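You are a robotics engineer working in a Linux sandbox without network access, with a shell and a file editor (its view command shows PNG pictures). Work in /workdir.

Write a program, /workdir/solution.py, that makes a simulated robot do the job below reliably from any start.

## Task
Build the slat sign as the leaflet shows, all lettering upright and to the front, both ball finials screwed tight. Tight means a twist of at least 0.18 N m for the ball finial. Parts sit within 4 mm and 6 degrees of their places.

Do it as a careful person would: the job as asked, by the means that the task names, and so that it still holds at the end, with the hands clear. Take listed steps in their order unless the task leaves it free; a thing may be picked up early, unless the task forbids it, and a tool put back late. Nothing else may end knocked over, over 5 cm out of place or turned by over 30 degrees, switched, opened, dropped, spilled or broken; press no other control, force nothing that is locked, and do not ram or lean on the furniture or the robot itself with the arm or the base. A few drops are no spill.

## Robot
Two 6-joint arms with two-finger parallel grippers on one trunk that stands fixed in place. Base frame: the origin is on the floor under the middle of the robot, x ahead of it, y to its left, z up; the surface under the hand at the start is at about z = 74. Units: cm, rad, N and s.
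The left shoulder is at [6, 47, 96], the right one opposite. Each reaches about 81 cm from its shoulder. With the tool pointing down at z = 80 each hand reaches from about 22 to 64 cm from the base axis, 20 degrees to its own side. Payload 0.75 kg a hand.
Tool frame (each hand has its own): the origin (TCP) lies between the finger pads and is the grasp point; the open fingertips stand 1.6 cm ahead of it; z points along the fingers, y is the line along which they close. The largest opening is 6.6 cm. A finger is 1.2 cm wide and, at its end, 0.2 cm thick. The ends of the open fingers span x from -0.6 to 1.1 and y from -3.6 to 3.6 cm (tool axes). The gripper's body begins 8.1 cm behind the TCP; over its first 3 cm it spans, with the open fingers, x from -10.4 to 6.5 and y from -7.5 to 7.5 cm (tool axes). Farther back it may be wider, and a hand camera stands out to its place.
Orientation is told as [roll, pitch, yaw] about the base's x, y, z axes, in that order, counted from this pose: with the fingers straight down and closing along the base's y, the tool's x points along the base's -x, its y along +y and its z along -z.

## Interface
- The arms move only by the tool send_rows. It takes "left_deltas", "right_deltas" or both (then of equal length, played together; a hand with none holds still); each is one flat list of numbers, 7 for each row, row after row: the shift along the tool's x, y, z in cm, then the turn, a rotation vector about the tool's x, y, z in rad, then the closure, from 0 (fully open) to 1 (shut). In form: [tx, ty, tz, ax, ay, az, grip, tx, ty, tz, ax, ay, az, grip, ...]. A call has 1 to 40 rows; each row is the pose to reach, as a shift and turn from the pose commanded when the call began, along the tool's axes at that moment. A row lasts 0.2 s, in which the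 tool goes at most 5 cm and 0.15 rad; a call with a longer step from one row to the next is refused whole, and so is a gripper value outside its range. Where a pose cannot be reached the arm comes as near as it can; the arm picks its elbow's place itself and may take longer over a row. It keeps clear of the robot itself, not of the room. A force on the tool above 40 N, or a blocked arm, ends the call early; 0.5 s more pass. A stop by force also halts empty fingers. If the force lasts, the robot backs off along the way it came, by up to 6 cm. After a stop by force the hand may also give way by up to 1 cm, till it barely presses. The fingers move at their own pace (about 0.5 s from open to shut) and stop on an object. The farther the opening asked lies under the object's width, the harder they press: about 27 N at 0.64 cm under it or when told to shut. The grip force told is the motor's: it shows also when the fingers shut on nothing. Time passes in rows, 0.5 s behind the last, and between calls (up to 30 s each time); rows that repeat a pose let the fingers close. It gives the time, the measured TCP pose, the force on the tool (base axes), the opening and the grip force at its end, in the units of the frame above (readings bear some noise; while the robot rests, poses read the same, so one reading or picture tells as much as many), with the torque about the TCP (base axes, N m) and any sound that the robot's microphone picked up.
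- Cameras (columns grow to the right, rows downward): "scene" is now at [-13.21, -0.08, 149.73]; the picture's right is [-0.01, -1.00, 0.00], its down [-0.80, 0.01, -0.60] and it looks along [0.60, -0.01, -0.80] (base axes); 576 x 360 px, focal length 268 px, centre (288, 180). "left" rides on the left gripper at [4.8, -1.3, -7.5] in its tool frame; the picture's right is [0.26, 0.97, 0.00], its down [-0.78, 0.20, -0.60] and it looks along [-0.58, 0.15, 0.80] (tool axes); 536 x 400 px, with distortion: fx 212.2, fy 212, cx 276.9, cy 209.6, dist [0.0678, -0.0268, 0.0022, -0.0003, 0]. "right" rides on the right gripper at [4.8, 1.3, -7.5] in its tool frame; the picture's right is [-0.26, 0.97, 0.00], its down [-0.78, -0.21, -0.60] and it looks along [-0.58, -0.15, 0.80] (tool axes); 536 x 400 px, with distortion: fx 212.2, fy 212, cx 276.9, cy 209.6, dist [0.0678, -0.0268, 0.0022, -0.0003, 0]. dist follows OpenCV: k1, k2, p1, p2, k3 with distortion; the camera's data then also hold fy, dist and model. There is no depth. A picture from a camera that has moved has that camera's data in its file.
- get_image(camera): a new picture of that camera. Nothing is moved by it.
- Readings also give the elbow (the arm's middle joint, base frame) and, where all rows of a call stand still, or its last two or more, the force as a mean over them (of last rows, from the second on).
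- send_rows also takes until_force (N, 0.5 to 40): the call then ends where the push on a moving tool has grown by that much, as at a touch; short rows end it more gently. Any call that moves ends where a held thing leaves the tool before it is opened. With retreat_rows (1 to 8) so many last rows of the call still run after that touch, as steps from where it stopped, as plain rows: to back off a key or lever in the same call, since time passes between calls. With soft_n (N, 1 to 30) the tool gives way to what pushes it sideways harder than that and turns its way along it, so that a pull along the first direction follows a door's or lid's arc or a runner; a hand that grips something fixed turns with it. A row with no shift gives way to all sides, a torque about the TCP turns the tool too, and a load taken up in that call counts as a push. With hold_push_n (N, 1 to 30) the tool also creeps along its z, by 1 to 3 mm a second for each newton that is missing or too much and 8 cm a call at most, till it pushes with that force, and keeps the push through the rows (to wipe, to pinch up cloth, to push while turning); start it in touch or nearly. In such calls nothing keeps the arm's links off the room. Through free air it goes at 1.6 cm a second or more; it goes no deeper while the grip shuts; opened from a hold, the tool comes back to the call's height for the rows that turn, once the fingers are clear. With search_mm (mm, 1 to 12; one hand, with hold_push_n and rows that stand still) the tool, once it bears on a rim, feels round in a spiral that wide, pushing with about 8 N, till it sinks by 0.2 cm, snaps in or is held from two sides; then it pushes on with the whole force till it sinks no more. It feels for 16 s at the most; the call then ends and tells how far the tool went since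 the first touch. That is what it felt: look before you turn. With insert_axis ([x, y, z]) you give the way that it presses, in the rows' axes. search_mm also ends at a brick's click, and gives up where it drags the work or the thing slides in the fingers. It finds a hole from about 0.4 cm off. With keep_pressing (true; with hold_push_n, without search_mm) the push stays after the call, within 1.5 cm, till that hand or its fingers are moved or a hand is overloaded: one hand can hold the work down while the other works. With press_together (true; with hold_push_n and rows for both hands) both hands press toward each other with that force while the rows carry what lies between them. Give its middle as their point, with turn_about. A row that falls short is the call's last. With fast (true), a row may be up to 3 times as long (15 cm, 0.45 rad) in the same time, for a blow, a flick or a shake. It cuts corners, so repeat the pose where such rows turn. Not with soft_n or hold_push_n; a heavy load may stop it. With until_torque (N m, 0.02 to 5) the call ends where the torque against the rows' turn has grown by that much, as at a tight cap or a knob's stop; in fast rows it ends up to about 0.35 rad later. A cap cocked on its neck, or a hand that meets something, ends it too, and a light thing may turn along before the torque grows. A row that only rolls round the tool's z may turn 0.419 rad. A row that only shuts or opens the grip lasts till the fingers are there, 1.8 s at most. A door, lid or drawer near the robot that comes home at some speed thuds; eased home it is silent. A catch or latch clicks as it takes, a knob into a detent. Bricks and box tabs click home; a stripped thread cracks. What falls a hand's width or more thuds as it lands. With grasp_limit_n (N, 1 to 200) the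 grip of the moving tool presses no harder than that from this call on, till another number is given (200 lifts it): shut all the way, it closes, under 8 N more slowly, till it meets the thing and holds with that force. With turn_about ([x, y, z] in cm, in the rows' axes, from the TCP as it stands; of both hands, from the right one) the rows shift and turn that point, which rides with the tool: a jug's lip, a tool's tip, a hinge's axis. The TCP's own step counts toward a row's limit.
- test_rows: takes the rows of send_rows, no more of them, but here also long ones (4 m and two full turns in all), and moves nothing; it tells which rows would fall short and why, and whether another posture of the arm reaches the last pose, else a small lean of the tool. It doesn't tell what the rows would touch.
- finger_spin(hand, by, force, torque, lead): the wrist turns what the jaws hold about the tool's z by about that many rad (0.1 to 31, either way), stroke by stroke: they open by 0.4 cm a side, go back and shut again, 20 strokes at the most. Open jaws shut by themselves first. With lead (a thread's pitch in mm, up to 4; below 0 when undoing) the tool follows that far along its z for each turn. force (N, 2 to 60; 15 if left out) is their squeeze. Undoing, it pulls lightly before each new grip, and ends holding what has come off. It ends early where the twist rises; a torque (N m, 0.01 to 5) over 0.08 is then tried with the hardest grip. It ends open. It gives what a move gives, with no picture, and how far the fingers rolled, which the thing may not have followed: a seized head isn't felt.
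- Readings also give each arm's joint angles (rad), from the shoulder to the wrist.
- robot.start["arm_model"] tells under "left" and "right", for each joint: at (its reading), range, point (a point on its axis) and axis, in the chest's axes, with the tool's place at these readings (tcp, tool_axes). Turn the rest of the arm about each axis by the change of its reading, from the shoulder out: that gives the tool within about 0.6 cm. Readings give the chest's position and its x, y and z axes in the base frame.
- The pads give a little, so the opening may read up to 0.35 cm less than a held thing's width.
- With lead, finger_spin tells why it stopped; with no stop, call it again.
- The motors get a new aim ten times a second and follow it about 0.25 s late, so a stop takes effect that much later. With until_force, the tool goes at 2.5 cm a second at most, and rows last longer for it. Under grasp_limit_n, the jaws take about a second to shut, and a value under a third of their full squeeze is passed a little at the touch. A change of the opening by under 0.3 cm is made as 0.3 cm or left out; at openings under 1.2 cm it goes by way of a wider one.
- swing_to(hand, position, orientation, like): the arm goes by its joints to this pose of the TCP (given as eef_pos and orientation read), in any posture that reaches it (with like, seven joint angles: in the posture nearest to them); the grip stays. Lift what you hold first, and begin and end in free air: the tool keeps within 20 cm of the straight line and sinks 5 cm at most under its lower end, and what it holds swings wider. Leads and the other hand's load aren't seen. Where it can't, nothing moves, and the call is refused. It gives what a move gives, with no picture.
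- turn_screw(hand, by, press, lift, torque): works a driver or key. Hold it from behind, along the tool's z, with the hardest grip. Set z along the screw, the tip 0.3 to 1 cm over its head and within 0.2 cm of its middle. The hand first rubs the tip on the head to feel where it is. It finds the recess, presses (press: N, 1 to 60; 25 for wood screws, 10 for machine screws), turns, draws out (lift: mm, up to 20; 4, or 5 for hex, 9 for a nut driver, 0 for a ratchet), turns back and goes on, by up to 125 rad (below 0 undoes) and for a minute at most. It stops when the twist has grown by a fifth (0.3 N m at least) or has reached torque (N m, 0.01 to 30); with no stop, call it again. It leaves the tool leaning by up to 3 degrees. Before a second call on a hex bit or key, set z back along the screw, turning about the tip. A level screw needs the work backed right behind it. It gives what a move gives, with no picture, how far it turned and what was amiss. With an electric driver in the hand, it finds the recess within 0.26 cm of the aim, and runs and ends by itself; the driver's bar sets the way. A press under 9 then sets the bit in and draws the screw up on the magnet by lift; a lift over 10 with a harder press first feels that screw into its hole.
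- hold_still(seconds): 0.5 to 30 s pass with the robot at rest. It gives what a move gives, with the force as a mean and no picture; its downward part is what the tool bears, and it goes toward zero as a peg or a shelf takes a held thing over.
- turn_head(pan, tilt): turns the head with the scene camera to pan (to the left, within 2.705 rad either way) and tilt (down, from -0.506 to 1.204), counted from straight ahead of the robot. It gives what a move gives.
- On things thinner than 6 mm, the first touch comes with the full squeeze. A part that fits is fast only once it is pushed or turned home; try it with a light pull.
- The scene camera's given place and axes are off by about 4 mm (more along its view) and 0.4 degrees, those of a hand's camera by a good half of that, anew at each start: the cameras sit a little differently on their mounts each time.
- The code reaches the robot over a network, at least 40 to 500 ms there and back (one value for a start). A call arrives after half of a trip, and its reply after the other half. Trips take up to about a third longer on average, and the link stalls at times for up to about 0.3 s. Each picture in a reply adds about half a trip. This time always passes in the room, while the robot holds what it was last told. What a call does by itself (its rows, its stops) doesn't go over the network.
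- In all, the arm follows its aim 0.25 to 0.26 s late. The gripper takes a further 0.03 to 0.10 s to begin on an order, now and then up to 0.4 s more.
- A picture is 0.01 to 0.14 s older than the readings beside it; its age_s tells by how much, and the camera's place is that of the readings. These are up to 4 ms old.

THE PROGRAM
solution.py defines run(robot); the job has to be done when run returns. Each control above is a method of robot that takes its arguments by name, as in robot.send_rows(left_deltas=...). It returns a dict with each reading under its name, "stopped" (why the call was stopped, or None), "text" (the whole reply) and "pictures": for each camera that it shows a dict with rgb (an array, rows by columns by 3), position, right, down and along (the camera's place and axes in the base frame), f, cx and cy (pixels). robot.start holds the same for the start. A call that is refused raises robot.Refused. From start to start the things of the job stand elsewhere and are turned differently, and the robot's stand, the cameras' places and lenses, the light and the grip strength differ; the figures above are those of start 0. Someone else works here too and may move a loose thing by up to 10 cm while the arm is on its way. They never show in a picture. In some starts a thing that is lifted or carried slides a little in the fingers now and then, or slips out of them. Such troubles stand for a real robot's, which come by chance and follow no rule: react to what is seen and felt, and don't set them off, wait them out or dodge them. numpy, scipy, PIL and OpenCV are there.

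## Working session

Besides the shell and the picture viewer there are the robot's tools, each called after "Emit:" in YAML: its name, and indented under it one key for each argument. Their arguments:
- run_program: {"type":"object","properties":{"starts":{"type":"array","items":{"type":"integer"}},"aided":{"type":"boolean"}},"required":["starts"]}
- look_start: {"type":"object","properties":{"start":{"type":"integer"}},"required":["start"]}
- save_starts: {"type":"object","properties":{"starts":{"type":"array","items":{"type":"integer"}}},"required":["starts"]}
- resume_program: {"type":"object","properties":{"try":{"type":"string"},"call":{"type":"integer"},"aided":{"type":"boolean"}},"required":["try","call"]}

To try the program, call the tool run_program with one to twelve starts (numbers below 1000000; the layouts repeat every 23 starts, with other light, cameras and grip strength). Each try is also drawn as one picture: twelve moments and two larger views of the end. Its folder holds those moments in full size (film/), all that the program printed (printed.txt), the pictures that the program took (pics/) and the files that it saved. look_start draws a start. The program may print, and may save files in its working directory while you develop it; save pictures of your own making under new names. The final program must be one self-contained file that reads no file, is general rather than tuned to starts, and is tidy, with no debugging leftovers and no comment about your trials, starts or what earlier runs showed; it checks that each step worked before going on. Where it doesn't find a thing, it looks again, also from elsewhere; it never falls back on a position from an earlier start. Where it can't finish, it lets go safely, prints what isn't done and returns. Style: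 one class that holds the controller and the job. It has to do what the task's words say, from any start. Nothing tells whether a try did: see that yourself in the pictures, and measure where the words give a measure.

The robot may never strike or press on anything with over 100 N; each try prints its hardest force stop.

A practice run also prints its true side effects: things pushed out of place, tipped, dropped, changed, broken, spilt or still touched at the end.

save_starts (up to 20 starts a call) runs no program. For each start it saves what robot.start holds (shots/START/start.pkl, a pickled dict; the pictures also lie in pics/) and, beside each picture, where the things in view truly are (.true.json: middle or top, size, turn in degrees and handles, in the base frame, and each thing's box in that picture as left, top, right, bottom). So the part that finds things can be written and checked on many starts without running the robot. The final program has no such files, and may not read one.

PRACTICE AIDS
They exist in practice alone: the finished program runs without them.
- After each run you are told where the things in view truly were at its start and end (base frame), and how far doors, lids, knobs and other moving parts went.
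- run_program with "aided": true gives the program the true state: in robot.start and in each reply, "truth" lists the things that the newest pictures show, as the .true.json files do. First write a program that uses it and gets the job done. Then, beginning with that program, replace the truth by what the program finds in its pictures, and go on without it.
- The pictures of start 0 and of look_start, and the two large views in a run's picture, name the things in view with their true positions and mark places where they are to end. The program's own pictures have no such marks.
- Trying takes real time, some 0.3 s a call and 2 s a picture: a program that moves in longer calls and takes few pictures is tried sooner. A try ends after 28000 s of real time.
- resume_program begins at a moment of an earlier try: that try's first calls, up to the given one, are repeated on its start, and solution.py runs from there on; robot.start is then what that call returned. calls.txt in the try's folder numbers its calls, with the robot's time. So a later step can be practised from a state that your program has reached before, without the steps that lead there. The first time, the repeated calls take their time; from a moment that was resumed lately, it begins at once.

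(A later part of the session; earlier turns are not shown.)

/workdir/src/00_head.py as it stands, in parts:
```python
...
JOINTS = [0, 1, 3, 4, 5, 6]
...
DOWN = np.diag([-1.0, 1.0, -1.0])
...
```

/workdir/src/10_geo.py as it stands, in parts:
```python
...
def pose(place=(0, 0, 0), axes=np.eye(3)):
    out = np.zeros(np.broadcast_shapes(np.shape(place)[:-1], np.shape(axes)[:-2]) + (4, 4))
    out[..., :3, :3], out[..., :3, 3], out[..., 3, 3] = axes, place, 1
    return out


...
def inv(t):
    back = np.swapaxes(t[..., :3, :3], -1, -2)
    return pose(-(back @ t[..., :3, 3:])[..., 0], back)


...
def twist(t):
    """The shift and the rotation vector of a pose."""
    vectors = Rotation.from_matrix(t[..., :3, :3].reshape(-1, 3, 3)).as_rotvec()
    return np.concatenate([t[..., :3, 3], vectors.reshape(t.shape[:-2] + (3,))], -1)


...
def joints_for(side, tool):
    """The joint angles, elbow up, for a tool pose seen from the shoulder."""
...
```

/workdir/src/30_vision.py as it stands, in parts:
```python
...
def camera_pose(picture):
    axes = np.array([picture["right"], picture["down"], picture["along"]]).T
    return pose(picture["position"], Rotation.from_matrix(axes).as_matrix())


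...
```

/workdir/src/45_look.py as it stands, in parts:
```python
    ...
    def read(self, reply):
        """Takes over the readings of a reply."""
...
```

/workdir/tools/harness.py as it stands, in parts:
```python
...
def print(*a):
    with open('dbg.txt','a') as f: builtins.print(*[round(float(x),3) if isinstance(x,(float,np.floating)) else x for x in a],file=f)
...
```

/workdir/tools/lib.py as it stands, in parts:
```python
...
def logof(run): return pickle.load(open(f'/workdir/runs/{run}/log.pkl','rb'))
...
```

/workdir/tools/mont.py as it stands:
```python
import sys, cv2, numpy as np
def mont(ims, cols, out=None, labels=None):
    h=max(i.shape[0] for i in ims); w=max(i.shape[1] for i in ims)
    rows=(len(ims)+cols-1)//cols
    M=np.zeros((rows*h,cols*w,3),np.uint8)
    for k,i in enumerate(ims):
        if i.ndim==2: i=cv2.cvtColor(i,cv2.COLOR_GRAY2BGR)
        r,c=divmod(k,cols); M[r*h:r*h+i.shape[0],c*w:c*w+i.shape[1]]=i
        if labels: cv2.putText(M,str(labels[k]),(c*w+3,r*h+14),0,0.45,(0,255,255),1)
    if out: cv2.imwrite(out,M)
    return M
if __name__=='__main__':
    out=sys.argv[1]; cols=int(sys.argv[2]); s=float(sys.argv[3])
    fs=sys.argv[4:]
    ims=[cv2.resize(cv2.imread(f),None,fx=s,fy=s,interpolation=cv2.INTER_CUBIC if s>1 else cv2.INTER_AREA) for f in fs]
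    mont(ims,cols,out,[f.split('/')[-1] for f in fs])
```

```bash
cd /workdir && cat src/70_job.py
```

```text
    # ---------------------------------------------------------------------- fitting the parts

    def doubt_after_look(self, arm, part, joint):
        """The variance that a picture from an arm would leave in how a part lies to its supports."""
        nodes = [part, *joint.supports]
        motions = np.array([self.motion(node) for node in nodes]) - self.motion(arm.camera)
        misses = np.concatenate([
            np.c_[np.eye(3), np.cross(place, np.eye(3))] * [[1], [1], [0.5]]
            @ (motions[0] - motions[1 + np.argmin([gaps(place, [node]) for node in nodes[1:]])])
            for place in apply(part.world, joint.points)])
        marks, rows = marks_of(arm.view, nodes, self.blockers()), np.zeros((0, len(self.cov)))
        if len(marks.owner):
            rows = np.einsum("nk,nka,nam->nm", marks.normals * np.sqrt(marks.trust)[:, None],
                             trace(arm.view, marks)[1], motions[marks.owner], optimize=True)
        across = misses @ self.cov @ rows.T
        return np.trace(misses @ self.cov @ misses.T - across @ np.linalg.solve(
            np.eye(len(rows)) + rows @ self.cov @ rows.T, across.T))

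    def vantages(self, arm, part, joint):
        """Postures for an arm, sorted by how well they show a part; a held one also when it has entered."""
        holder, stops, goal = arm.other, [arm.other.q], part.world
        if holder.held:
            goal = shift(z=joint.path[-1][2]) @ self.entry(joint)
            stops.append(self.posture(holder, goal @ inv(part.world) @ holder.hand.world))
        places = apply((part.world + goal) / 2, joint.points)
        aim, heading, lean, spin, distance = grid(
            np.arange(len(places) + 1), np.arange(0, 360, 20) * DEG, np.arange(40, 90, 15) * DEG,
            np.arange(4) * np.pi / 2, [14, 18, 23])
        eyes = pose(np.r_[places, [places.mean(0)]][aim]) @ leaning(heading, lean, spin) @ shift(z=-distance)
        postures = self.posture(arm, eyes @ turn(Y, 12 * DEG) @ pose(-arm.lens[:3, 3]))
        costs = (0.1 * distance + 0.5 * np.abs(postures[:, [3, 5]]).sum(1) + 3 * self.random.random(len(aim))
                 + np.maximum(10 - gaps(eyes[:, :3, 3], [part, *joint.supports]), 0))
        options = list(self.choose(arm, postures[:, None], costs, need=1.2, enough=2, count=30)) #D
        postures = postures[list(self.choose(arm, postures[:, None], costs, need=1.2, enough=2, count=30))]
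        q, cov, doubts = arm.q, self.cov.copy(), np.zeros(len(postures))
        for node in (arm.hand, holder.hand):
            self.loosen(node, WOBBLE)
        for holder.q, (k, arm.q) in itertools.product(stops, enumerate(postures)):
            self.refresh()
            doubts[k] += self.doubt_after_look(arm, part, joint) + (self.clearance(arm, arm.q)[0] < 0.5)
        arm.q, holder.q, self.cov = q, stops[0], cov
        self.refresh()
        if options: print('vantage', np.sqrt(np.sort(doubts)[[0, len(doubts) // 2]] / len(places) / len(stops)) * 10, [round(v[options[np.argmin(doubts)]]) for v in (aim, heading / DEG, lean / DEG, spin / DEG, distance)]) #D
        return postures[np.argsort(doubts)]

    def misses(self, part, joint, frame):
        """How far the points of a part that count lie from their places at a frame, in its axes."""
        return apply(inv(frame) @ part.world, joint.points) - joint.points

    def watch(self, arm, part, joint):
        """Looks at a part and its supports; tells whether they show as expected."""
        for post in self.posts:
            if among(post, joint.supports):
                self.loosen(post, [0, 0, 0, 0.002, 0.002, 0])
        seen = self.look(arm, [part, *joint.supports])
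        print('#', self.robot.n(), 'seen', len(seen), self.misses(part, joint, joint.seat() @ joint.way).round(2).tolist(), self.doubt(part, joint.supports[0])[:3] * 10, self.shares) #D
        return among(part, seen) and len(seen) > 1

    def rounds(self, arm, part, joint):
        """Takes an arm to a few of the best vantages in turn."""
        return itertools.islice((q for q in self.vantages(arm, part, joint)[:12] if self.travel(arm, q)), 4)

    def entry(self, joint, tilted=False):
        """The pose at which a part begins to go in; a strip goes in tilted, with one end first."""
        entry = pose(joint.dither) @ joint.seat() @ shift(z=joint.depth) @ joint.way
        return entry @ joint.flip @ joint.tilt @ joint.flip if tilted else entry

    def lies_well(self, arm):
        """Tells whether a held part has not turned much between the pads."""
        return abs(twist(arm.grasp.rest)[4]) < 0.4

    def choose_way(self, arm, joint):
        """Settles which way round a held part goes in, and from how high it is let go."""
        drops = joint.ways[:, 2, 3]
        seats = self.lies_well(arm) and self.seats_in_reach(
            arm, joint.seat() @ joint.ways, 3 * drops, joint.rise - drops)
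        if not seats:
            self.empty_hands()
        require(seats, "a part lay askew in the hand")
        joint.way, joint.drop = pose(axes=joint.ways[seats[0], :3, :3]), drops[seats[0]]

    def carry(self, arm, part, joint):
        """Carries a part to over its entry, with a look at how it lies in the hand."""
        self.choose_way(arm, joint)
        joint.flip = flips = turn(Z, [0, np.pi])
        tools = self.entry(joint, True) @ inv(part.world) @ arm.hand.world
        best = self.posture(arm, shift(z=joint.over) @ tools)[:, 2].argmax()
        joint.flip = flips[best]
        goals = self.posture(arm, shift(z=joint.over + np.array([3.5, 2.2, 1.2])) @ tools[best])
        require(any(self.travel(arm, goal) for goal in goals), f"there is no way to place the {part.name}")
        self.loosen(arm.grasp, SLIP)
        self.unsettle(self.foot, 0.5 * NUDGE)
        self.watch(arm, part, joint)

    def line_up(self, arm, part, joint):
        """Brings a part over its entry while the other hand watches; returns its miss, if it shows."""
        def over():
            return shift(z=joint.over) @ self.entry(joint, True)

        if not any(self.watch(arm.other, part, joint) for _ in self.rounds(arm.other, part, joint)):
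            return None
        for _ in range(4):
            require(self.lies_well(arm), f"the {part.name} turned in the hand")
            self.settle(arm, part, over(), joint.points, 0.7 * joint.play, 0.015)
            self.watch(arm, part, joint)
            if not self.watch(arm.other, part, joint):
                return None
            miss = length(self.misses(part, joint, over())[:, :2]).max()
            if miss < joint.play:
                break
        return miss

    def enter(self, arm, part, joint):
        """Starts a part into its place. Tight fits are first seen from two sides.

        After two misses, the aim wanders round the place in a spiral.
        """
        self.grip(arm.other, OPEN)
        unseen = 0
        for attempt in range(12):
            joint.dither = np.clip(0.05 * (joint.tries - 1), 0, 0.15) * rot(2.4 * joint.tries * Z)[0]
            miss = self.line_up(arm, part, joint)
            unseen = unseen + 1 if miss is None else 0
            require(unseen < 2, f"the {part.name} and its place do not show")
            if unseen or miss > 3 * joint.play or (attempt == 0 and joint.play < 0.07):
                continue
            for point in joint.path:
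                middle = apply(part.world, joint.points).mean(0)
                step = (self.entry(joint) @ joint.flip)[:3, :3] @ point
                goal = apply(self.entry(joint, True), joint.points).mean(0) + step
                short = -self.slide(arm, goal - middle, middle, 0.25, free=False)[2]
                print('   path', goal - apply(part.world, joint.points).mean(0), self.reply[arm.name + '_ft_force']) #D
            self.loosen(arm.grasp, SLIP)
            seen = self.watch(arm.other, part, joint)
            misses = self.misses(part, joint, self.entry(joint))
            print('in', attempt, -misses[:, 2]) #D
            if (seen and short < 0.6 and -misses[:, 2].max() > min(0.4, 0.4 * joint.depth)
                    and length(misses[:, :2]).max() < 0.6):
                return
            joint.tries += 1
            rise = joint.over + 0.3 - min(misses[:, 2].min(), 0) - 0.3 * joint.path[-1][2]
            self.slide(arm, rise * Z, free=False)
        raise RuntimeError(f"the {part.name} does not go in")

    def seat(self, arm, part, joint):
        """Lowers a part that has entered, pushes it home or lets it slide there, and checks it."""
        goal, top = joint.seat() @ joint.way @ shift(z=joint.drop), arm.hand.world[2, 3]
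        if joint.over > STUD:
            self.park(arm.other)
            self.steer(arm, shift(z=0.4) @ goal @ inv(part.world) @ arm.hand.world)
        middle = apply(part.world, joint.points).mean(0)
        self.slide(arm, (apply(goal, joint.points).mean(0) - middle) * Z, middle, 0.3, free=False)
        print('down', self.reply[arm.name + '_ft_force'], self.misses(part, joint, goal).round(2).tolist()) #D
        if joint.push:
            self.press(arm, -joint.push * Z, middle)
            print('push', self.reply[arm.name + '_ft_force'], self.misses(part, joint, goal).round(2).tolist()) #D
            self.press(arm, -2 * Z, middle)
        self.loosen(arm.grasp, SLIP)
        self.watch(arm, part, joint)
        print('home', self.misses(part, joint, goal).round(2).tolist()) #D
        if self.misses(part, joint, goal)[:, 2].max() > np.clip(0.8 * joint.depth, 0.6, 2.5):
            self.slide(arm, (top + joint.over + 2 - arm.hand.world[2, 3]) * Z, free=False)
            raise RuntimeError(f"the {part.name} stuck on its way")
        self.put(part, inv(joint.parent.world) @ joint.seat() @ joint.way, joint.sigma, joint.parent)
        self.let_go(arm)
        require(any(self.shows(self.picture(arm), part) for _ in self.rounds(arm, part, joint)),
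                f"the {part.name} is not in its place")
        print('after', twist(inv(joint.seat() @ joint.way) @ part.world) * np.repeat([1, 1 / DEG], 3)) #D

    def mount(self, parts, joint):
        """Sets one of these parts in its place, and returns it. It takes up where a mishap left off."""
        for part in parts:
            if part.parent is joint.parent:
                return part
        arm = next((arm for arm in self.arms if arm.held), None)
        if not arm:
            drops = joint.ways[:, 2, 3]
            arm, part, hold = self.plan(parts, joint.seat() @ joint.ways, 3 * drops, joint.rise - drops)
            self.take(arm, part, hold)
        self.carry(arm, self.part, joint)
        self.enter(arm, self.part, joint)
        self.seat(arm, self.part, joint)
        return self.part

    def steady(self, arm, post):
        """Grips a post of the sign from outside."""
        holds, = post.holds
        best = self.choose(arm, self.posture(arm, post.world @ holds.held), holds.cost,
                           width=holds.opening[0])
        require(best, "no hand can hold the sign")
        hold = some(holds, *best)
        self.grip(arm, hold.opening)
        require(self.hover(arm, post.world @ hold.held[2], 5) and self.look(arm, [post, self.foot]),
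                "there is no way to hold the sign")
        self.close_on(arm, post, hold)

    def regrip(self, arm, finial):
        """Rolls the open fingers back, and shuts them round the axis of a finial on its stud."""
        def miss():
            return apply(finial.world, BALL) - arm.hand.world[:3, 3]

        self.grip(arm, 5.2)
        if length(miss()[:2]) > 0.6 and miss()[2] > -2:
            self.slide(arm, 3 * Z)
        self.roll(arm, arm.side * arm.q[5] - STROKE / 2)
        self.loosen(self.foot, [0.05, 0.05, 0, 0, 0, 0.004])
        self.loosen(finial.parent, [0, 0, 0, 0.003, 0.003, 0])
        self.loosen(finial, [0.02, 0.02, 0.1, 0.003, 0.003, 0])
        if not among(finial, self.look(arm, [finial, finial.parent, self.rail])):
            return False
        for _ in range(4):
            if length(miss() * (1, 1, 0.5)) > 0.12:
                self.slide(arm, miss())
        self.grip(arm, 0)
        print('#', self.robot.n(), 'regrip', miss(), arm.width, finial.rest[2, 3] - POST_HEIGHT - RAIL_HEIGHT, self.shares) #D
        return arm.width > 2.2

    def stroke(self, arm, torques):
        """Rolls the wrist on till its range ends, the twist is ample or the grip slips.

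        It returns the greatest twist. Most of the torques read so far are the wrist's own friction.
        """
        twists, peak, left = [0.0], 0.0, STROKE
        while left > 0.2 and peak < AMPLE_TWIST:
            if twists[-1] < 0.06:
                step, start = 0.3, arm.hand.world[:3, 3]
            else:
                step = 0.07
            done, left = self.roll(arm, step), left - step
            torques.append(-arm.hand.world[:3, 2] @ self.reply[arm.name + "_torque"])
            twists.append(torques[-1] - np.median(torques))
            peak = max(peak, np.mean(twists[-2:]))
            if not done or twists[-1] < peak - 0.12 or length(arm.hand.world[:3, 3] - start) > 0.25:
                break
        print('   stroke', peak, np.median(torques), arm.q[5], np.array(twists[1:]) if peak > 0.07 else '', arm.hand.world[:3, 3] - start) #D
        return peak

    def screw(self, finial):
        """Turns a finial tight stroke by stroke, while the other hand keeps the sign from turning along."""
        far, = (post for post in self.posts if post is not finial.parent)
        arm = min(self.arms, key=lambda arm: length((arm.base.world - finial.world)[:3, 3]))
        self.park(arm.other)
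        goal = self.posture(arm, finial.world @ pose(BALL + 4 * Z, DOWN))
        require(self.travel(arm, np.r_[goal[:5], arm.side * STROKE / 2]), "no hand reaches the finial from above")
        self.steady(arm.other, far)
        torques, peaks = [], [0.0]
        while len(peaks) < 20 and max(peaks) < AMPLE_TWIST and (np.array(peaks) > 0.15).sum() < 3:
            peaks.append(self.stroke(arm, torques) if self.regrip(arm, finial) else 0.0)
        self.grip(arm, 5.2)
        self.slide(arm, 4 * Z, pace=1)
        self.let_go(arm.other)
        require(max(peaks) > TIGHT + 0.01, "a finial is not tight")

    def gate(self, height):
        """The frame midway between the two posts, at this height over the foot."""
        left, right = sorted((apply(post.world, height * Z) for post in self.posts),
                             key=lambda point: point @ self.foot.world[:3, 0])
        return upright(*(left + right) / 2, np.arctan2(*(right - left)[1::-1]))

    def steps(self):
        """The leaflet's steps, each as the parts that will do and the joint that takes one of them."""
        def joint(parent, seat, depth, points, play, sigma, over=0.4, **extra):
            return SimpleNamespace(**{
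                "parent": parent, "seat": seat, "depth": depth, "points": np.array(points, float),
                "play": play, "sigma": sigma, "supports": [parent], "ways": np.eye(4)[None], "push": 0,
                "over": over, "rise": depth + over + 2, "tilt": np.eye(4), "path": [-Z],
                "tries": 0, "dither": 0 * Z, **extra})

        foot, rail, flips = self.foot, self.rail, turn(Z, [0, np.pi])
        for x, yaw in ((-POST_X, 0), (POST_X, np.pi)):
            yield self.posts, joint(
                foot, lambda: foot.world @ upright(x, 0, FOOT_HEIGHT, yaw), TENON, [-TENON * Z], 0.06,
                [0.03, 0.03, 0.05, 0.01, 0.01, 0.02], push=12)
        level, drops = 0.0, shift(z=np.arange(0.2, 10, 0.7))
        for slat in self.slats:
            for parts, height, ways in ((self.spacers, SPACER_HEIGHT, np.concatenate(drops[:, None] @ flips)),
                                        ([slat], SLAT_HEIGHT, drops)):
                yield parts, joint(
                    foot, lambda: self.gate(POST_HEIGHT) @ shift(z=level - POST_HEIGHT), POST_HEIGHT - level,
                    [-8.4 * X, 8.4 * X], 0.12, [0.1, 0.1, 0.2, 0.015, 0.015, 0.004], supports=self.posts,
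                    ways=ways, over=STUD + 0.4, tilt=shift(8.4) @ turn(Y, 4 * DEG) @ shift(-8.4),
                    path=[(0, 0, 0.8), (-0.33, 0, -0.4), (0.25, 0, -0.7), (0.2, 0, -2.1)])
                level += height
        yield [rail], joint(foot, lambda: self.gate(POST_HEIGHT), STUD, [-POST_X * X, POST_X * X], 0.08,
                            [0.1, 0.1, 0.1, 0.01, 0.005, 0.008], supports=self.posts, ways=flips, push=8)
        for post in self.posts:
            yield self.finials, joint(
                post, lambda: post.world @ shift(z=POST_HEIGHT + STUD - 0.3), 0.3, [0 * Z], 0.06,
                [0.05, 0.05, 0.2, 0.01, 0.01, 0], supports=[post, rail], over=0.3, path=[-0.55 * Z],
                ways=turn(Z, np.arange(8) * np.pi / 4))
        for star, x in zip(self.stars, (-STAR_PITCH, 0, STAR_PITCH)):
            yield [star], joint(
                rail, lambda: self.front(rail) @ shift(x, 0, RAIL_HEIGHT), 1.1, [-1.1 * Z], 0.05,
                [0.03, 0.03, 0.1, 0.02, 0.02, 0.04], over=0.25, path=[-0.85 * Z], push=10)

    def front(self, part):
        """The frame of a part that is the same both ways round, turned to face as the foot does."""
        return part.world @ turn(Z, np.pi * (part.world[:3, 0] @ self.foot.world[:3, 0] < 0))

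    def build(self, parts, joint):
        """Does one step of the leaflet."""
        if not self.built and not self.children(self.foot):
            self.haul_foot()
            save(self, 'haul'); print('foot', xyt(self.foot.world)) #D
        part = self.mount([part for part in parts if not among(part, self.built)], joint)
        if among(part, self.finials):
            save(self, f'on{len(self.built)}') #D
            self.screw(part)
        self.built.append(part)
        save(self, f'{len(self.built)}') #D

    def draw_back(self):
        for arm in self.free_arms():
            if arm.hold:
                self.let_go(arm)
        for arm in self.arms + self.arms[:1]:
            self.park(arm)

    def recover(self):
        """Draws the hands back after a mishap, and makes sure of the foot and of the part in work."""
        self.draw_back()
        if self.part is not self.foot and not any(arm.held for arm in self.arms):
            self.seek(self.part)
        if not self.built or any(arm.held for arm in self.arms):
            self.seek(self.foot)

    def persist(self, step, *arguments):
        """Runs a step, and after a mishap runs it again, a few times."""
        for attempt in range(6):
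            try:
                if attempt:
                    self.recover()
                return step(*arguments)
            except (RuntimeError, self.robot.Refused) as error:
                trouble = str(error)
                print('#', self.robot.n(), 'TROUBLE', trouble); save(self, f'trouble{self.robot.n()}') #D
        raise RuntimeError(trouble)

    def assemble(self):
        for k, (parts, joint) in enumerate(self.steps()):
            if k < len(self.built): continue #D
            self.persist(self.build, parts, joint)

    def work(self):
        try:
            self.survey()
            save(self, 'survey') #D
            self.clear_way()
            save(self, 'clear') #D
            self.assemble()
            print("The sign is built.")
        except (RuntimeError, self.robot.Refused) as error:
            save(self, 'fail') #D
            left = [part.name for part in self.parts[1:] if not among(part, self.built)]
            print(f"The sign is not finished: {error}. Still to be done: {', '.join(left)}.")
        for step in (self.empty_hands, self.draw_back):
            try:
                step()
            except (RuntimeError, self.robot.Refused) as error:
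                print(f"On leaving the work: {error}.")


def run(robot):
    SignBuilder(robot).work()
```

```bash
cd /workdir && cat src/57_handle.py src/55_find.py; cat tmp/g1.py
```

```text
    # ------------------------------------------------------------------------ taking the parts

    def hover(self, arm, tool, distance):
        """Goes to about this far behind a tool pose."""
        inward = unit((arm.base.world - tool)[:3, 3] * (1, 1, 0))
        draw, rise = grid([0, 2, 4, 7], [0, 3, -2])
        tools = pose(np.outer(draw, inward) + np.outer(rise, Z)) @ tool @ shift(z=-distance)
        postures = self.posture(arm, tools)
        return any(self.travel(arm, postures[i]) for i in self.choose(
            arm, postures[:, None], draw + np.abs(rise), 0.3, count=3, ignore=[self.surroundings]))

    def come_near(self, arm, part, tool, opening):
        """Nears a part in two stages, and checks at each that it is still there."""
        self.part = part
        self.park(arm.other)
        self.grip(arm, opening)
        self.unsettle(lineage(part)[-1], 0.5 * NUDGE)
        for distance in (11, 4.5):
            require(self.hover(arm, tool(), distance), f"there is no way to the {part.name}")
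            seen = self.shows(self.picture(arm), part)
            print('#', self.robot.n(), 'near' if seen else 'NOT SEEN', part.name, distance, self.shares) #D
            require(seen, f"the {part.name} is not where it was")

    def placings(self, arm, part, ways, opening, seats, costs, rises, **options):
        """The cheapest of these seats and ways of holding at which a hand can lower a part and let go.

        It returns {cost: (seat, way)}. The costs come as a row for each seat.
        """
        seat, way = grid(np.arange(len(seats)), np.arange(len(ways)))
        tools = seats[seat, None] @ ways[way]
        ups = shift(z=np.outer((rises + np.zeros(len(seats)))[seat], [0.15, 0.4, 0.7, 1]))
        paths = self.posture(arm, np.concatenate([tools, ups @ tools[:, 2:]], 1))
        best = self.choose(arm, paths, costs.ravel(), enough=0.6, width=opening,
                           ignore=[part, self.surroundings, *arm.other.body], **options)
        return {cost + 1e-9 * i: (seat[i], way[i]) for i, cost in best.items()}

    def plan(self, parts, seats, costs, rises):
        """The best (arm, part, hold) to take one of these parts and lower it to one of these seats."""
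        options = {}
        for arm, part in itertools.product(self.arms, parts):
            for holds in part.holds:
                tools, opening = part.world @ holds.taken, holds.opening[0]
                tools = np.concatenate([tools, shift(z=holds.lift[0]) @ tools[:, 2:]], 1)
                takes = self.choose(arm, self.posture(arm, tools), holds.cost, enough=0.3, count=200,
                                    width=opening, ignore=[self.surroundings, *arm.other.body])
                if takes:
                    holds, totals = some(holds, list(takes)), np.add.outer(costs, list(takes.values()))
                    for cost, (_, way) in self.placings(
                            arm, part, holds.held, opening, seats, totals, rises).items():
                        options[cost] = arm, part, some(holds, way)
        require(options, f"no hand can take the {parts[0].name} to its place")
        arm, part, hold = options[min(options)]; self.cost = min(options); print('plan', part.name, arm.name, twist(hold.taken[2] @ pose(TIP)), min(options)) #D
        return options[min(options)]

    def seats_in_reach(self, arm, seats, costs, rises):
        """The best few of these seats for a held part, as it now lies in the hand."""
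        part, hold = arm.held, arm.hold
        ways = hold.held @ inv(hold.held[2]) @ inv(part.world) @ arm.hand.world
        best = self.placings(arm, part, ways[None], hold.opening, seats, costs, rises,
                             need=-0.25, stretch=0.04, count=6)
        return [seat for seat, _ in best.values()]

    def close_on(self, arm, part, hold):
        """Goes the last bit to a part and grips it."""
        _, before, grasp = part.world @ hold.taken
        self.settle(arm, arm.hand, before, [TIP], 0.1)
        for _ in range(2):
            tip = apply(arm.hand.world, TIP)
            if length(self.slide(arm, apply(grasp, TIP) - tip, tip)) < 0.15:
                break
        arm.hold = hold
        self.grip(arm, 0)
        print('take', part.name, arm.name, 'short', apply(grasp, TIP) - apply(arm.hand.world, TIP), 'width', arm.width, self.reply[arm.name + '_grasp_force']) #D
        require(abs(arm.width + 0.15 - hold.width) < 0.4, f"the fingers missed the {part.name}")

    def take(self, arm, part, hold):
        """Grips a part and lifts it till it is seen to be clear of its place."""
        def lowest():
            return apply(part.world, part.shape.points)[:, 2].min()

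        self.come_near(arm, part, lambda: part.world @ hold.taken[2], hold.opening)
        self.close_on(arm, part, hold)
        level, part.home = lowest() + hold.lift, (part.parent, part.rest)
        tips = hold.held[2] @ pose(TIP)
        off = twist(inv(part.world @ tips) @ arm.hand.world @ pose(TIP)) * (1, 0, 1, 0, 1, 0)
        self.put(arm.grasp, pose(TIP), SLIP, arm.hand)
        self.put(part, inv(tips @ untwist(off)), 0, arm.grasp)
        arm.held = part
        for _ in range(3):
            if lowest() < level - 1:
                self.slide(arm, (level - lowest()) * Z, pace=0.8)
                self.look(arm, [part])
                print('#', self.robot.n(), 'held', arm.width, twist(arm.grasp.rest), self.shares) #D

    def let_go(self, arm):
        """Opens the fingers and draws them off what they hold."""
        hold, arm.hold, arm.held = arm.hold, None, None
        self.grip(arm, hold.opening)
        self.slide(arm, arm.hand.world[:3, :3] @ (inv(hold.held[2]) @ hold.held[0])[:3, 3], pace=1)

    def flaws(self, part, arms, places):
        """How far a part at these places is in the foot's way, or beyond these arms' easy reach."""
        points = apply(places, part.shape.balls[:, :3])
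        spans = np.min([length((points.mean(1) - arm.base.world[:3, 3])[:, :2]) for arm in arms], 0)
        return (np.maximum(22 - np.abs(points[..., 1] - SITE[1]).min(1), 0)
                + np.maximum(points[..., 0].max(1) - 46, 0) + np.maximum(spans - 50, 0)), spans

    def berths(self, part, arms, stances, worst=np.inf):
        """The free places on the table for a part in these stances, and their costs."""
        x, y, yaw = grid(np.arange(24, 50, 2.0), np.arange(-44, 42, 2.0), np.arange(12) * np.pi / 6)
        seats = np.concatenate(upright(x, y, TABLE, yaw) @ stances[:, None])
        others = self.things(but=[self.table, part, *self.left.body, *self.right.body])
        room = gaps(apply(seats, part.shape.balls[:, :3]), others).min(1)
        flaws, spans = self.flaws(part, arms, seats)
        good = (room > 3.2) & (flaws < worst)
        return seats[good], (5 * flaws + 0.2 * spans * (flaws > 0) - room.clip(max=6))[good]

    def set_down(self, arm, seats, costs):
        """Sets a held part down at one of these places."""
        part = arm.held
        grasp = inv(part.world) @ arm.hand.world
        reached = (seats[k] for k in self.seats_in_reach(arm, seats, costs, 3)
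                   if self.travel(arm, self.posture(arm, shift(z=4) @ seats[k] @ grasp)))
        seat = next(reached, None)
        require(seat is not None, f"there is no way to set the {part.name} down")
        self.look(arm, [part])
        self.settle(arm, part, shift(z=1) @ seat, [0 * Z], 0.4)
        self.slide(arm, ((seat - part.world)[2, 3] - 0.1) * Z, free=False)
        self.lay(part, part.world, 0.2)
        self.let_go(arm)
        print('set', part.name, xyt(seat), xyt(part.world)) #D
        require(self.shows(self.picture(arm), part), f"the {part.name} did not stay put")

    def set_aside(self, part, arms):
        """Stands a part on the table out of the foot's way, where one of these arms reaches it well.

        If no hand can take it all the way, it goes in stages.
        """
        self.empty_hands()
        for _ in range(6):
            worst = self.flaws(part, arms, part.world[None])[0] - 2
            seats, costs = self.berths(part, arms, part.stances[:1], worst)
            if not len(seats):
                return
            arm, _, hold = self.plan([part], seats, costs, 3)
            self.take(arm, part, hold)
            self.set_down(arm, seats, costs)

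    def empty_hands(self):
        """Puts down what the hands hold, in whatever stance they can, if need be on one end."""
        for arm, pitch in itertools.product(self.arms, (0, 0.4, -0.4, 0.8, -0.8)):
            if arm.held:
                rests = stances(arm.held.shape, turn(Y, pitch) @ arm.held.stances[:3])
                seats, costs = self.berths(arm.held, [arm], np.r_[rests, shift(z=1.2) @ rests])
                costs = costs + 20 * (seats[:, 2, 3] - seats[:, 2, 2])
                if self.seats_in_reach(arm, seats, costs, 3):
                    self.set_down(arm, seats, costs)
        require(len(self.free_arms()) == 2, "there is no place to put a part down")

    def clear_way(self):
        """Sets the rail aside, and each finial on the side of the arm that is to screw it on."""
        self.finials.sort(key=lambda part: -part.world[1, 3])
        self.persist(self.set_aside, self.rail, self.arms)
        self.persist(self.set_aside, self.finials[1], [self.right])
        self.persist(self.set_aside, self.finials[0], [self.left])

    # ------------------------------------------------------------------------- finding things

    def free_arms(self):
        return [arm for arm in self.arms if not arm.held]

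    def lookouts(self):
        """Yields views of the whole work: the head's, then a few from each free hand."""
        yield self.picture()
        for arm in self.free_arms():
            for x, y, z, heading, lean in LOOKOUTS:
                tool = shift(x, y * arm.side, z) @ leaning(heading * arm.side * DEG, lean * DEG)
                if self.travel(arm, self.posture(arm, tool)):
                    yield self.picture(arm)
            self.park(arm)

    def survey(self):
        """Finds the kit from the head, then learns each arm's errors from what its camera sees."""
        for arm in self.arms:
            self.observe(arm.view, arm.fingers)
        for arm in self.arms:
            self.anchor(arm, (24, 52 * arm.side, 107))
        self.read(self.robot.turn_head(pan=0, tilt=0.85))
        things = [self.spacer_rack, self.slat_rack, self.foot, self.post_rack, self.star_rack,
                  self.leaflet, self.rail, *self.finials]
        for view in self.lookouts():
            if view.camera is self.scene or self.observe(view, self.parts):
                for thing in things:
                    if not thing.known:
                        self.find(view, thing)
                self.read_labels(view)
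        missing = [thing.name for thing in things if not thing.known]
        require(not missing, f"the {', '.join(missing)} could not be found")
        require(len(self.slats[0].colour) == len(self.stars[0].colour) == 1, "the colours are not clear")
        self.surroundings.shape = surroundings_shape(self.slat_rack.world[1, 3] + 11)

    def read_labels(self, view):
        if self.foot.known:
            self.read_label(view)
        for rack, parts, colours in ((self.slat_rack, self.slats, SLATS),
                                     (self.star_rack, self.stars, STARS)):
            if rack.known and len(parts[0].colour) > 1:
                self.name_colours(view, parts, colours)

    def views_round(self, place):
        """Yields views of a place from the nearest free hand, twice, and from the head."""
        heading, lean, spin, distance = grid(np.arange(0, 360, 30) * DEG, [0, 0.25, 0.5, 0.75],
                                             np.arange(4) * np.pi / 2, [22, 29])
        eyes = pose(place) @ leaning(heading, lean, spin) @ shift(z=-distance) @ turn(Y, 20 * DEG)
        arm = min(self.free_arms(), key=lambda arm: length(arm.base.world[:3, 3] - place))
        self.park(arm.other)
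        postures = self.posture(arm, eyes @ pose(-arm.lens[:3, 3]))
        for _ in range(2):
            costs = 8 * lean + 0.1 * distance + 5 * self.random.random(len(lean))
            if any(self.travel(arm, postures[i])
                   for i in self.choose(arm, postures[:, None], costs, 2, 3, count=4)):
                self.grip(arm, OPEN)
                yield self.picture(arm)
        self.park(arm)
        yield self.picture()

    def kin(self, part):
        """The parts that stand on the same thing as this one."""
        return [other for other in self.parts if lineage(other)[-1] is lineage(part)[-1]]

    def shows(self, view, part, least=0.42):
        """Tells whether a view shows a part in its place, by its edges and its colour."""
        if not among(part, self.observe(view, self.kin(part), least=least)):
            return False
        points = [point - 0.25 * Z for point, _, weight in part.probes if weight > 0]
        tints = self.tints_at(view, part, points) if part.colour else None
        if tints is not None and likeness(tints, part.colour[0]).mean() < 0.7: print('   colour', part.name, likeness(tints, part.colour[0]).mean(), np.median(tints, 0)) #D
        return tints is None or likeness(tints, part.colour[0]).mean() > 0.3

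    def spot(self, part):
        """Looks for a part in its place, and round there; tells whether it was found."""
        for view in self.views_round(apply(part.world, part.shape.middle)):
            if part.parent and len(self.kin(part)) > 1 and not self.observe(view, self.kin(part)):
                self.find(view, lineage(part)[-1], 12)
            if self.shows(view, part, 0.6) or self.find(view, part, 12, part is not self.foot):
                return True
        return False

    def seek(self, part):
        """Makes sure where a part is. If it is not near its last place, it is sought all over."""
        finds = (self.find(view, part, None, part is not self.foot) for view in self.lookouts())
        require(self.spot(part) or any(found and self.spot(part) for found in finds),
                f"the {part.name} is lost")
        print('#', self.robot.n(), 'sought', part.name, twist(part.world), part.parent and part.parent.name) #D
exec(open('/workdir/tools/lib.py').read())
np.set_printoptions(precision=3)
L=logof(sys.argv[1]); st=L[0][2]; n=sys.argv[2]
T=lambda r:pose(r[n+'_eef_pos'],Rotation.from_euler('xyz',r[n+'_orientation']).as_matrix()@DOWN)
lens=inv(T(st))@camera_pose(st['pictures'][n])
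for i in range(int(sys.argv[3]),int(sys.argv[4])):
    name,kw,r=L[i]
    if name=='get_image':
        if kw['camera']==n: t=camera_pose(r['pictures'][n])@inv(lens); print(i,'pic ',t[:3,3],twist(inv(pose(axes=DOWN))@t)[3:],r['clock'] if 'clock' in r else '')
    else: t=T(r); print(i,'read',t[:3,3],twist(inv(pose(axes=DOWN))@t)[3:],r['clock'],[k[0] for k in kw],np.array(r[n+'_joint angles'])[[0,1,3,4,5,6]],r[n+'_ft_force'])
```

```bash
cd /workdir && cat > tmp/g2.py <<'E'
exec(open('/workdir/tools/lib.py').read())
np.set_printoptions(precision=3,suppress=True,linewidth=200)
L=logof(sys.argv[1]); st=L[0][2]
for n in ('left','right'):
    T=lambda r:pose(r[n+'_eef_pos'],Rotation.from_euler('xyz',r[n+'_orientation']).as_matrix()@DOWN)
    lens=inv(T(st))@camera_pose(st['pictures'][n])
    last=T(st); rows=[]
    for i,(name,kw,r) in enumerate(L):
        if name=='get_image':
            if kw['camera']==n:
                t=camera_pose(r['pictures'][n])@inv(lens)
                nxt=next((T(x[2]) for x in L[i+1:i+4] if x[0]!='get_image' and n+'_eef_pos' in x[2]),last)
                rows.append(np.r_[i,twist(inv(last)@t),twist(inv(nxt)@t)[:3]])
        elif n+'_eef_pos' in r: last=T(r)
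    rows=np.array(rows); print(n,len(rows))
    for ch in np.array_split(rows,14): print(int(ch[0,0]),np.median(ch[:,1:],0),ch[:,1:4].std(0))
E
python tmp/g2.py 045_start16; python tmp/g2.py 045_start20; sed -n 1,40p tools/lib.py
```

```text
left 508
6 [ 0.039 -0.045 -0.001  0.     0.001  0.002  0.04  -0.059 -0.027] [0.034 0.03  0.019]
330 [ 0.064 -0.068 -0.002 -0.     0.001  0.001  0.073 -0.065  0.02 ] [0.027 0.036 0.024]
556 [ 0.033 -0.1    0.015  0.001  0.001  0.001  0.062 -0.139 -0.004] [0.048 0.039 0.021]
836 [-0.007 -0.111  0.009  0.002  0.002  0.001 -0.024 -0.12  -0.016] [0.044 0.039 0.029]
1197 [ 0.069 -0.141  0.03   0.     0.003  0.001  0.073 -0.146  0.043] [0.025 0.018 0.02 ]
1414 [ 0.07  -0.144  0.025  0.     0.002  0.001  0.061 -0.138  0.033] [0.033 0.029 0.026]
1595 [ 0.072 -0.133  0.021  0.     0.003  0.001  0.054 -0.137  0.012] [0.026 0.032 0.025]
1783 [ 0.054 -0.135  0.017  0.     0.003  0.001  0.056 -0.134 -0.009] [0.027 0.039 0.025]
1994 [ 0.063 -0.136  0.025  0.     0.002  0.001  0.069 -0.138  0.016] [0.028 0.033 0.03 ]
2173 [ 0.058 -0.126  0.001  0.001  0.003  0.001  0.042 -0.118 -0.005] [0.022 0.036 0.031]
2358 [ 0.053 -0.145 -0.     0.001  0.003  0.001  0.054 -0.142  0.007] [0.021 0.027 0.025]
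2540 [ 0.057 -0.14   0.019  0.     0.002  0.001  0.059 -0.139  0.013] [0.03  0.035 0.028]
2740 [ 0.058 -0.137  0.015  0.     0.003  0.001  0.068 -0.135  0.008] [0.024 0.035 0.033]
2880 [ 0.035 -0.132  0.016  0.001  0.002  0.001  0.038 -0.134  0.027] [0.034 0.038 0.029]
right 437
13 [ 0.035 -0.205  0.006  0.002  0.001 -0.     0.038 -0.375  0.028] [0.063 0.125 0.032]
163 [ 0.007 -0.184  0.059  0.002  0.001 -0.001  0.081 -0.186  0.071] [0.092 0.128 0.035]
387 [ 0.008 -0.198  0.051  0.003  0.001 -0.001 -0.003 -0.219  0.091] [0.078 0.057 0.054]
630 [ 0.231  0.005 -0.006 -0.     0.002  0.     0.138  0.013 -0.013] [0.101 0.125 0.067]
854 [ 0.046 -0.194  0.002  0.001  0.002 -0.001  0.036 -0.192  0.022] [0.114 0.087 0.097]
1208 [ 0.023 -0.206 -0.023  0.002  0.001  0.     0.027 -0.23   0.005] [0.02  0.014 0.014]
1444 [ 0.026 -0.202 -0.025  0.002  0.001  0.     0.031 -0.222 -0.019] [0.015 0.015 0.015]
1666 [ 0.026 -0.203 -0.032  0.002  0.001 -0.     0.018 -0.233 -0.001] [0.013 0.018 0.015]
1886 [ 0.025 -0.206 -0.031  0.002  0.001 -0.     0.031 -0.209  0.   ] [0.022 0.021 0.013]
2102 [ 0.021 -0.189 -0.026  0.002  0.001  0.     0.024 -0.21  -0.017] [0.015 0.019 0.016]
2282 [ 0.024 -0.192 -0.027  0.002  0.001  0.     0.034 -0.211 -0.016] [0.015 0.019 0.014]
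2503 [ 0.021 -0.199 -0.026  0.002  0.001 -0.     0.031 -0.202 -0.009] [0.015 0.015 0.013]
2718 [ 0.021 -0.199 -0.027  0.002  0.001  0.     0.049 -0.212 -0.014] [0.018 0.018 0.014]
2877 [ 0.033 -0.198 -0.032  0.002  0.001  0.     0.064 -0.207 -0.016] [0.016 0.014 0.011]
left 196
6 [-0.04   0.025  0.026  0.002  0.001  0.    -0.049  0.043  0.076] [0.02  0.028 0.019]
141 [-0.039  0.018  0.041  0.002  0.001  0.    -0.029  0.019  0.066] [0.015 0.016 0.014]
295 [-0.034  0.041  0.034  0.002  0.001 -0.    -0.039  0.048  0.028] [0.018 0.027 0.02 ]
506 [-0.027  0.043  0.04   0.002  0.001 -0.    -0.213  0.055  0.052] [0.012 0.037 0.015]
602 [-0.034  0.032  0.046  0.002  0.001  0.    -0.05  -0.004  0.057] [0.01  0.026 0.026]
703 [-0.027  0.055  0.027  0.003  0.001 -0.    -0.001  0.059 -0.02 ] [0.037 0.007 0.023]
812 [-0.015  0.062  0.028  0.003 -0.     0.001  0.035  0.072  0.022] [0.033 0.023 0.016]
910 [ 0.038  0.03   0.018  0.002 -0.002 -0.     0.016  0.039  0.002] [0.038 0.029 0.026]
1026 [-0.016  0.055  0.016  0.004  0.001  0.    -0.01   0.08   0.055] [0.02  0.023 0.037]
1112 [ 0.03   0.04  -0.005  0.003 -0.001 -0.001  0.003  0.038 -0.032] [0.031 0.026 0.016]
1238 [ 0.048  0.035  0.021  0.003 -0.002 -0.002  0.049  0.02   0.004] [0.027 0.02  0.033]
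1439 [ 0.045  0.063  0.013  0.003 -0.001  0.001  0.051  0.074  0.027] [0.029 0.022 0.023]
1709 [ 0.038  0.078  0.024  0.003 -0.001  0.002  0.038  0.075  0.024] [0.016 0.014 0.017]
1791 [ 0.039  0.056  0.04   0.004 -0.002  0.001  0.037  0.053  0.02 ] [0.011 0.017 0.016]
right 213
13 [-0.047  0.13  -0.021  0.002 -0.001 -0.    -0.093  0.163 -0.022] [0.076 0.083 0.021]
342 [ 0.05   0.069 -0.013  0.001 -0.001 -0.001 -0.154 -0.315 -0.089] [0.041 0.056 0.02 ]
389 [-0.031  0.057 -0.038  0.002 -0.001  0.     0.006  0.051 -0.062] [0.059 0.084 0.035]
497 [-0.017  0.05  -0.056  0.    -0.    -0.    -0.004  0.024 -0.072] [0.03  0.036 0.028]
613 [ 0.018  0.088 -0.026  0.001 -0.    -0.001  0.033  0.077 -0.025] [0.093 0.059 0.039]
707 [-0.008  0.158 -0.049  0.002 -0.002  0.001 -0.012  0.232 -0.015] [0.049 0.055 0.037]
821 [ 0.011  0.14  -0.034  0.002 -0.002 -0.     0.027  0.138 -0.068] [0.084 0.063 0.039]
926 [ 0.064  0.153 -0.017  0.002 -0.003 -0.     0.073  0.148 -0.015] [0.043 0.051 0.027]
1031 [ 0.045  0.077 -0.024  0.002 -0.002 -0.     0.051  0.131 -0.016] [0.045 0.066 0.032]
1139 [ 0.005  0.215 -0.008  0.003 -0.002 -0.     0.084  0.222  0.003] [0.041 0.044 0.033]
1415 [ 0.059  0.165 -0.022  0.002 -0.001 -0.001  0.021  0.182 -0.017] [0.104 0.015 0.02 ]
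1608 [ 0.024  0.15  -0.049  0.002 -0.003 -0.     0.052  0.156 -0.092] [0.052 0.018 0.014]
1724 [ 0.038  0.163 -0.043  0.002 -0.002 -0.     0.109  0.183 -0.066] [0.018 0.05  0.018]
1805 [ 0.041  0.156 -0.047  0.002 -0.002 -0.001  0.06   0.133 -0.105] [0.02  0.049 0.026]
import sys,pickle,json,glob,time,os; sys.path.insert(0,'/workdir/tools')
from mont import mont
exec(compile(''.join(open(f).read() for f in sorted(glob.glob('/workdir/src/*.py'))),'solution','exec'))
np.set_printoptions(precision=2,suppress=True,linewidth=200)
def survey(s):
    return pickle.load(open(glob.glob(f'/workdir/runs/00[89]_start{s}')[0]+'/log.pkl','rb'))
def truthpose(t): return upright(t['centre'][0],t['centre'][1],t['foot_top_z'][0],t['yaw']*DEG)
class Replay:
    Refused=KeyError
    def n(s): return 0
    def __init__(s,start): s.start=start; s.pic=None
    def get_image(s,camera): return {'pictures':{camera:s.pic}}
def overlay(b,v,nodes,s=2,crop=None,flip=False,col=(255,255,0)):
    im=cv2.resize(v.rgb[:,:,::-1].astype(np.uint8),None,fx=s,fy=s,interpolation=cv2.INTER_CUBIC)
    nodes=[n for n in nodes if len(n.shape.edges) and all(l.known for l in lineage(n))]
    m=marks_of(v,nodes,b.blockers())
    if len(m.owner):
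        for p in trace(v,m)[0]: cv2.circle(im,tuple((((p+.5)*s-.5)*16).astype(int)),6,col,-1,cv2.LINE_AA,4)
    if crop is not None:
        x0,y0,x1,y1=[int(c*s) for c in crop]; im=im[max(y0,0):y1,max(x0,0):x1]
    return im[::-1,::-1].copy() if flip else im
def wire(b,v,nodes,im,s=1,col=(0,255,0)):
    for n in nodes:
        P=n.shape.points
        for k in range(0,len(P)-7,8):
            B=apply(n.world,P[k:k+8])
            for i,j in [(0,1),(0,2),(0,4),(1,3),(1,5),(2,3),(2,6),(3,7),(4,5),(4,6),(5,7),(6,7)]:
                px,ok=project(v,np.linspace(B[i],B[j],30))
                for a,c,o in zip(px,px[1:],ok&np.roll(ok,-1)):
                    if o: cv2.line(im,tuple((((a+.5)*s-.5)*16).astype(int)),tuple((((c+.5)*s-.5)*16).astype(int)),col,1,cv2.LINE_AA,4)
    return im
def from_survey(s):
    L=survey(s); st=dict(L[0]['last']); s0=pickle.load(open('/workdir/shots/0/start.pkl','rb'))
    R=Replay(s0); b=SignBuilder(R); b.read(L[0]['last']); R.pic=L[0]['pic']
    return b,b.picture(),L[0]['reply']['truth']

def topview(b,title='',sc=3.0,extra=()):
    im=np.full((int(72*sc),int(104*sc),3),255,np.uint8)
    P=lambda p:np.c_[(50-p[:,1])*sc,(84-p[:,0])*sc].astype(np.int32)
    for sd in(1,-1): cv2.circle(im,tuple(P(np.array([[6,47*sd]]))[0]),int(55*sc),(220,220,220))
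```

```bash
cd /workdir && cat > tmp/g3.py <<'E'
exec(open('/workdir/tools/lib.py').read())
np.set_printoptions(precision=3,suppress=True,linewidth=200)
for run in sys.argv[1:]:
  L=logof(run); st=L[0][2]
  for n,side in (('left',1),('right',-1)):
    T=lambda r:pose(r[n+'_eef_pos'],Rotation.from_euler('xyz',r[n+'_orientation']).as_matrix()@DOWN)
    lens=inv(T(st))@camera_pose(st['pictures'][n]); sh=pose(st['arm_model'][n]['point'][1]+96*Z)
    last=st; A=[];Yv=[];Yr=[];dq=[];dq2=[];dq3=[];still=0
    for i,(name,kw,r) in enumerate(L):
        if name=='get_image':
            if kw['camera']==n and still and i<1500:
                t=camera_pose(r['pictures'][n])@inv(lens); l=T(last)
                A.append(np.c_[l[:3,:3],np.eye(3)]); Yv.append((t-l)[:3,3]); Yr.append(twist(t@inv(l))[3:])
                q=np.array(last[n+'_joint angles'])[JOINTS]
                dq.append(joints_for(side,inv(sh)@t)-q); dq2.append(joints_for(side,inv(sh)@l)-q)
        elif n+'_eef_pos' in r: last=r; still=not any(k.startswith(n) for k in kw)
    A=np.concatenate(A)
    for Yy in (Yv,Yr):
        Yy=np.concatenate(Yy); c=np.linalg.lstsq(A,Yy,rcond=None)[0]; k=1 if Yy.std()>.008 else 1000
        print(run,n,len(Yy)//3,'tool',c[:3]*k,'base',c[3:]*k,'raw',Yy.std()*k,'res',(Yy-A@c).std()*k)
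    print('   pic-q',np.median(dq,0)*1e3,np.std(dq,0)*1e3,'\n   read-q',np.median(dq2,0)*1e3,np.std(dq2,0)*1e3)
E
python tmp/g3.py 045_start16 045_start20 045_start17 045_start7; python - <<'E'
exec(open('/workdir/tools/lib.py').read())
L=logof('045_start16')
print(L[0][2].keys()); 
for name,kw,r in L:
    if name=='get_image': print(r.keys(), {k:v for k,v in list(r['pictures'].values())[0].items() if k!='rgb'}); print(r.get('text')); break
print(L[20][2]['text'] if 'text' in L[20][2] else L[20][2])
E
```

```text
045_start16 left 90 tool [ 0.027 -0.088  0.036] base [0.022 0.051 0.036] raw 0.05402992968121937 res 0.018415657225204586
045_start16 left 90 tool [ 1.291  1.637 -0.113] base [ 0.206 -1.495 -1.394] raw 1.3589605924444443 res 0.5992779174854198
   pic-q [-1.456 -2.395  4.181 -3.061 -0.237  2.929] [1.252 2.175 3.896 1.982 1.002 1.525] 
   read-q [-0.107 -0.051 -0.03   0.065 -0.706  0.532] [0.689 0.972 1.309 1.249 1.102 1.077]
045_start16 right 34 tool [ 0.131 -0.085  0.068] base [0.123 0.094 0.089] raw 0.09673010914603451 res 0.016253052046959485
045_start16 right 34 tool [ 0.924  1.299 -1.001] base [ 0.462 -1.7   -1.25 ] raw 1.4631067303303684 res 0.6388878756391919
   pic-q [-2.789  1.158 -6.679 -2.198 -1.493 -3.122] [3.169 4.366 8.998 3.185 1.598 7.714] 
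   read-q [ 0.153  0.159  0.172  0.266 -0.472  0.496] [0.578 0.796 1.265 1.651 0.974 1.718]
045_start20 left 31 tool [0.011 0.038 0.023] base [ 0.007 -0.031  0.024] raw 0.04598934017910066 res 0.017668592239368893
045_start20 left 31 tool [ 2.472 -0.551 -0.155] base [2.074 0.436 0.321] raw 1.3535837754847513 res 0.5563375536211148
   pic-q [-0.639  1.353 -5.299  4.626 -0.689 -5.625] [1.281 2.869 3.825 3.596 3.29  4.092] 
   read-q [-0.144  0.131 -0.294  0.048 -0.339  0.791] [0.677 0.873 1.079 1.174 0.931 1.106]
045_start20 right 42 tool [-0.049  0.115  0.062] base [-0.058 -0.107  0.073] raw 0.07259738436673116 res 0.015728373466872655
045_start20 right 42 tool [ 2.267 -0.786  0.059] base [1.899 0.457 0.559] raw 1.4848685748324952 res 0.5541932141138626
   pic-q [ 0.609 -1.004  1.796 -1.408  0.688  3.64 ] [1.73  5.065 9.163 1.967 4.381 3.69 ] 
   read-q [ 0.14  -0.209  0.281 -0.558 -0.476  0.818] [0.673 0.826 1.018 1.288 1.056 1.25 ]
045_start17 left 79 tool [ 0.034 -0.058  0.025] base [0.039 0.046 0.037] raw 0.03941648043129349 res 0.014953804815912908
045_start17 left 79 tool [ 0.973  0.964 -0.898] base [ 0.897  0.507 -0.797] raw 0.935513714508255 res 0.5768965917933686
   pic-q [-1.715 -2.618  2.433  0.456 -1.337  1.352] [1.256 1.902 3.235 1.133 1.758 2.437] 
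   read-q [-0.123  0.264 -0.541  0.587 -0.201  0.239] [0.692 1.025 1.418 1.14  1.173 1.126]
045_start17 right 28 tool [ 0.133 -0.01   0.077] base [0.151 0.026 0.076] raw 0.08585301124219984 res 0.015765957552459006
045_start17 right 28 tool [ 0.767 -1.385 -1.361] base [ 0.919  0.566 -1.321] raw 1.1976413804142179 res 0.6757468713376829
   pic-q [-1.116 -0.381 -6.133  0.288 -3.014 -1.149] [3.413 3.014 5.989 4.326 3.816 8.359] 
   read-q [-0.267  0.029 -0.004 -0.286 -0.346  0.862] [0.758 0.927 1.532 1.644 1.472 1.529]
045_start7 left 97 tool [ 0.047 -0.022  0.001] base [0.04  0.055 0.034] raw 0.02675038874829959 res 0.016210078935506283
045_start7 left 97 tool [ 1.263  0.113 -1.068] base [ 1.653 -0.196 -0.502] raw 0.8959179177437816 res 0.5988285149820121
   pic-q [-1.161 -1.89  -0.976 -0.006  0.209  0.977] [0.687 1.286 2.261 2.945 0.912 4.517] 
   read-q [-0.095 -0.008 -0.193 -0.15  -0.547  0.891] [0.633 0.791 1.123 1.523 0.985 1.372]
045_start7 right 31 tool [ 0.144 -0.047  0.109] base [0.147 0.022 0.081] raw 0.12937286363590053 res 0.016209821490948174
045_start7 right 31 tool [ 1.991 -0.023 -1.136] base [ 1.642  0.038 -1.495] raw 1.3163367388409515 res 0.5128257878393667
   pic-q [-4.499 -1.818  2.613 -3.048 -4.033 -0.328] [3.911 2.893 5.6   4.109 1.987 4.255] 
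   read-q [ 0.078  0.073  0.291 -0.355 -0.958  1.011] [0.588 0.784 0.873 0.963 0.903 0.985]
dict_keys(['stopped', 'text', 'clock', 'left_eef_pos', 'left_orientation', 'left_ft_force', 'left_torque', 'left_grip_width', 'left_grasp_force', 'left_joint angles', 'left_elbow', 'right_eef_pos', 'right_orientation', 'right_ft_force', 'right_torque', 'right_grip_width', 'right_grasp_force', 'right_joint angles', 'right_elbow', 'chest position', 'chest axes', 'head pan, tilt', 'pictures', 'arm_model'])
dict_keys(['stopped', 'text', 'taken', 'pictures']) {'position': array([-12.79,  -0.01, 150.3 ]), 'right': array([-0., -1.,  0.]), 'down': array([-0.75,  0.  , -0.66]), 'along': array([ 0.66, -0.  , -0.75]), 'f': 246.1, 'cx': 288.0, 'cy': 180.0, 'age_s': 0.035}
taken
clock: 75.1
left_eef_pos: [24.11, 52.43, 106.87]
left_orientation: [0.026, -0.04, 0.011]
left_ft_force: [1.6, 0.0, 1.0]
left_torque: [0.02, -0.02, 0.05]
left_grip_width: 6.59
left_grasp_force: 0.1
left_joint angles: [-0.274, -0.595, 0.0, 2.077, -0.016, 1.614, -0.265]
left_elbow: [-5.4, 43.8, 124.22]
right_eef_pos: [38.28, -31.74, 100.01]
right_orientation: [-0.036, -0.002, 0.986]
right_ft_force: [-4.3, -2.9, -1.4]
right_torque: [-0.03, 0.05, -0.03]
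right_grip_width: 4.61
right_grasp_force: 0.2
right_joint angles: [0.459, -0.002, 0.0, 1.775, -0.031, 1.347, -0.522]
right_elbow: [11.27, -44.42, 126.01]
right joints allow a turn about the tool's z of: [3.491, -2.443]
chest position: [-0.01, -0.02, 96.01]
chest axes: [[1.0, 0.0, 0.0], [0.0, 1.0, 0.0], [0.0, 0.0, 1.0]]
head pan, tilt: [-0.002, 0.848]
```

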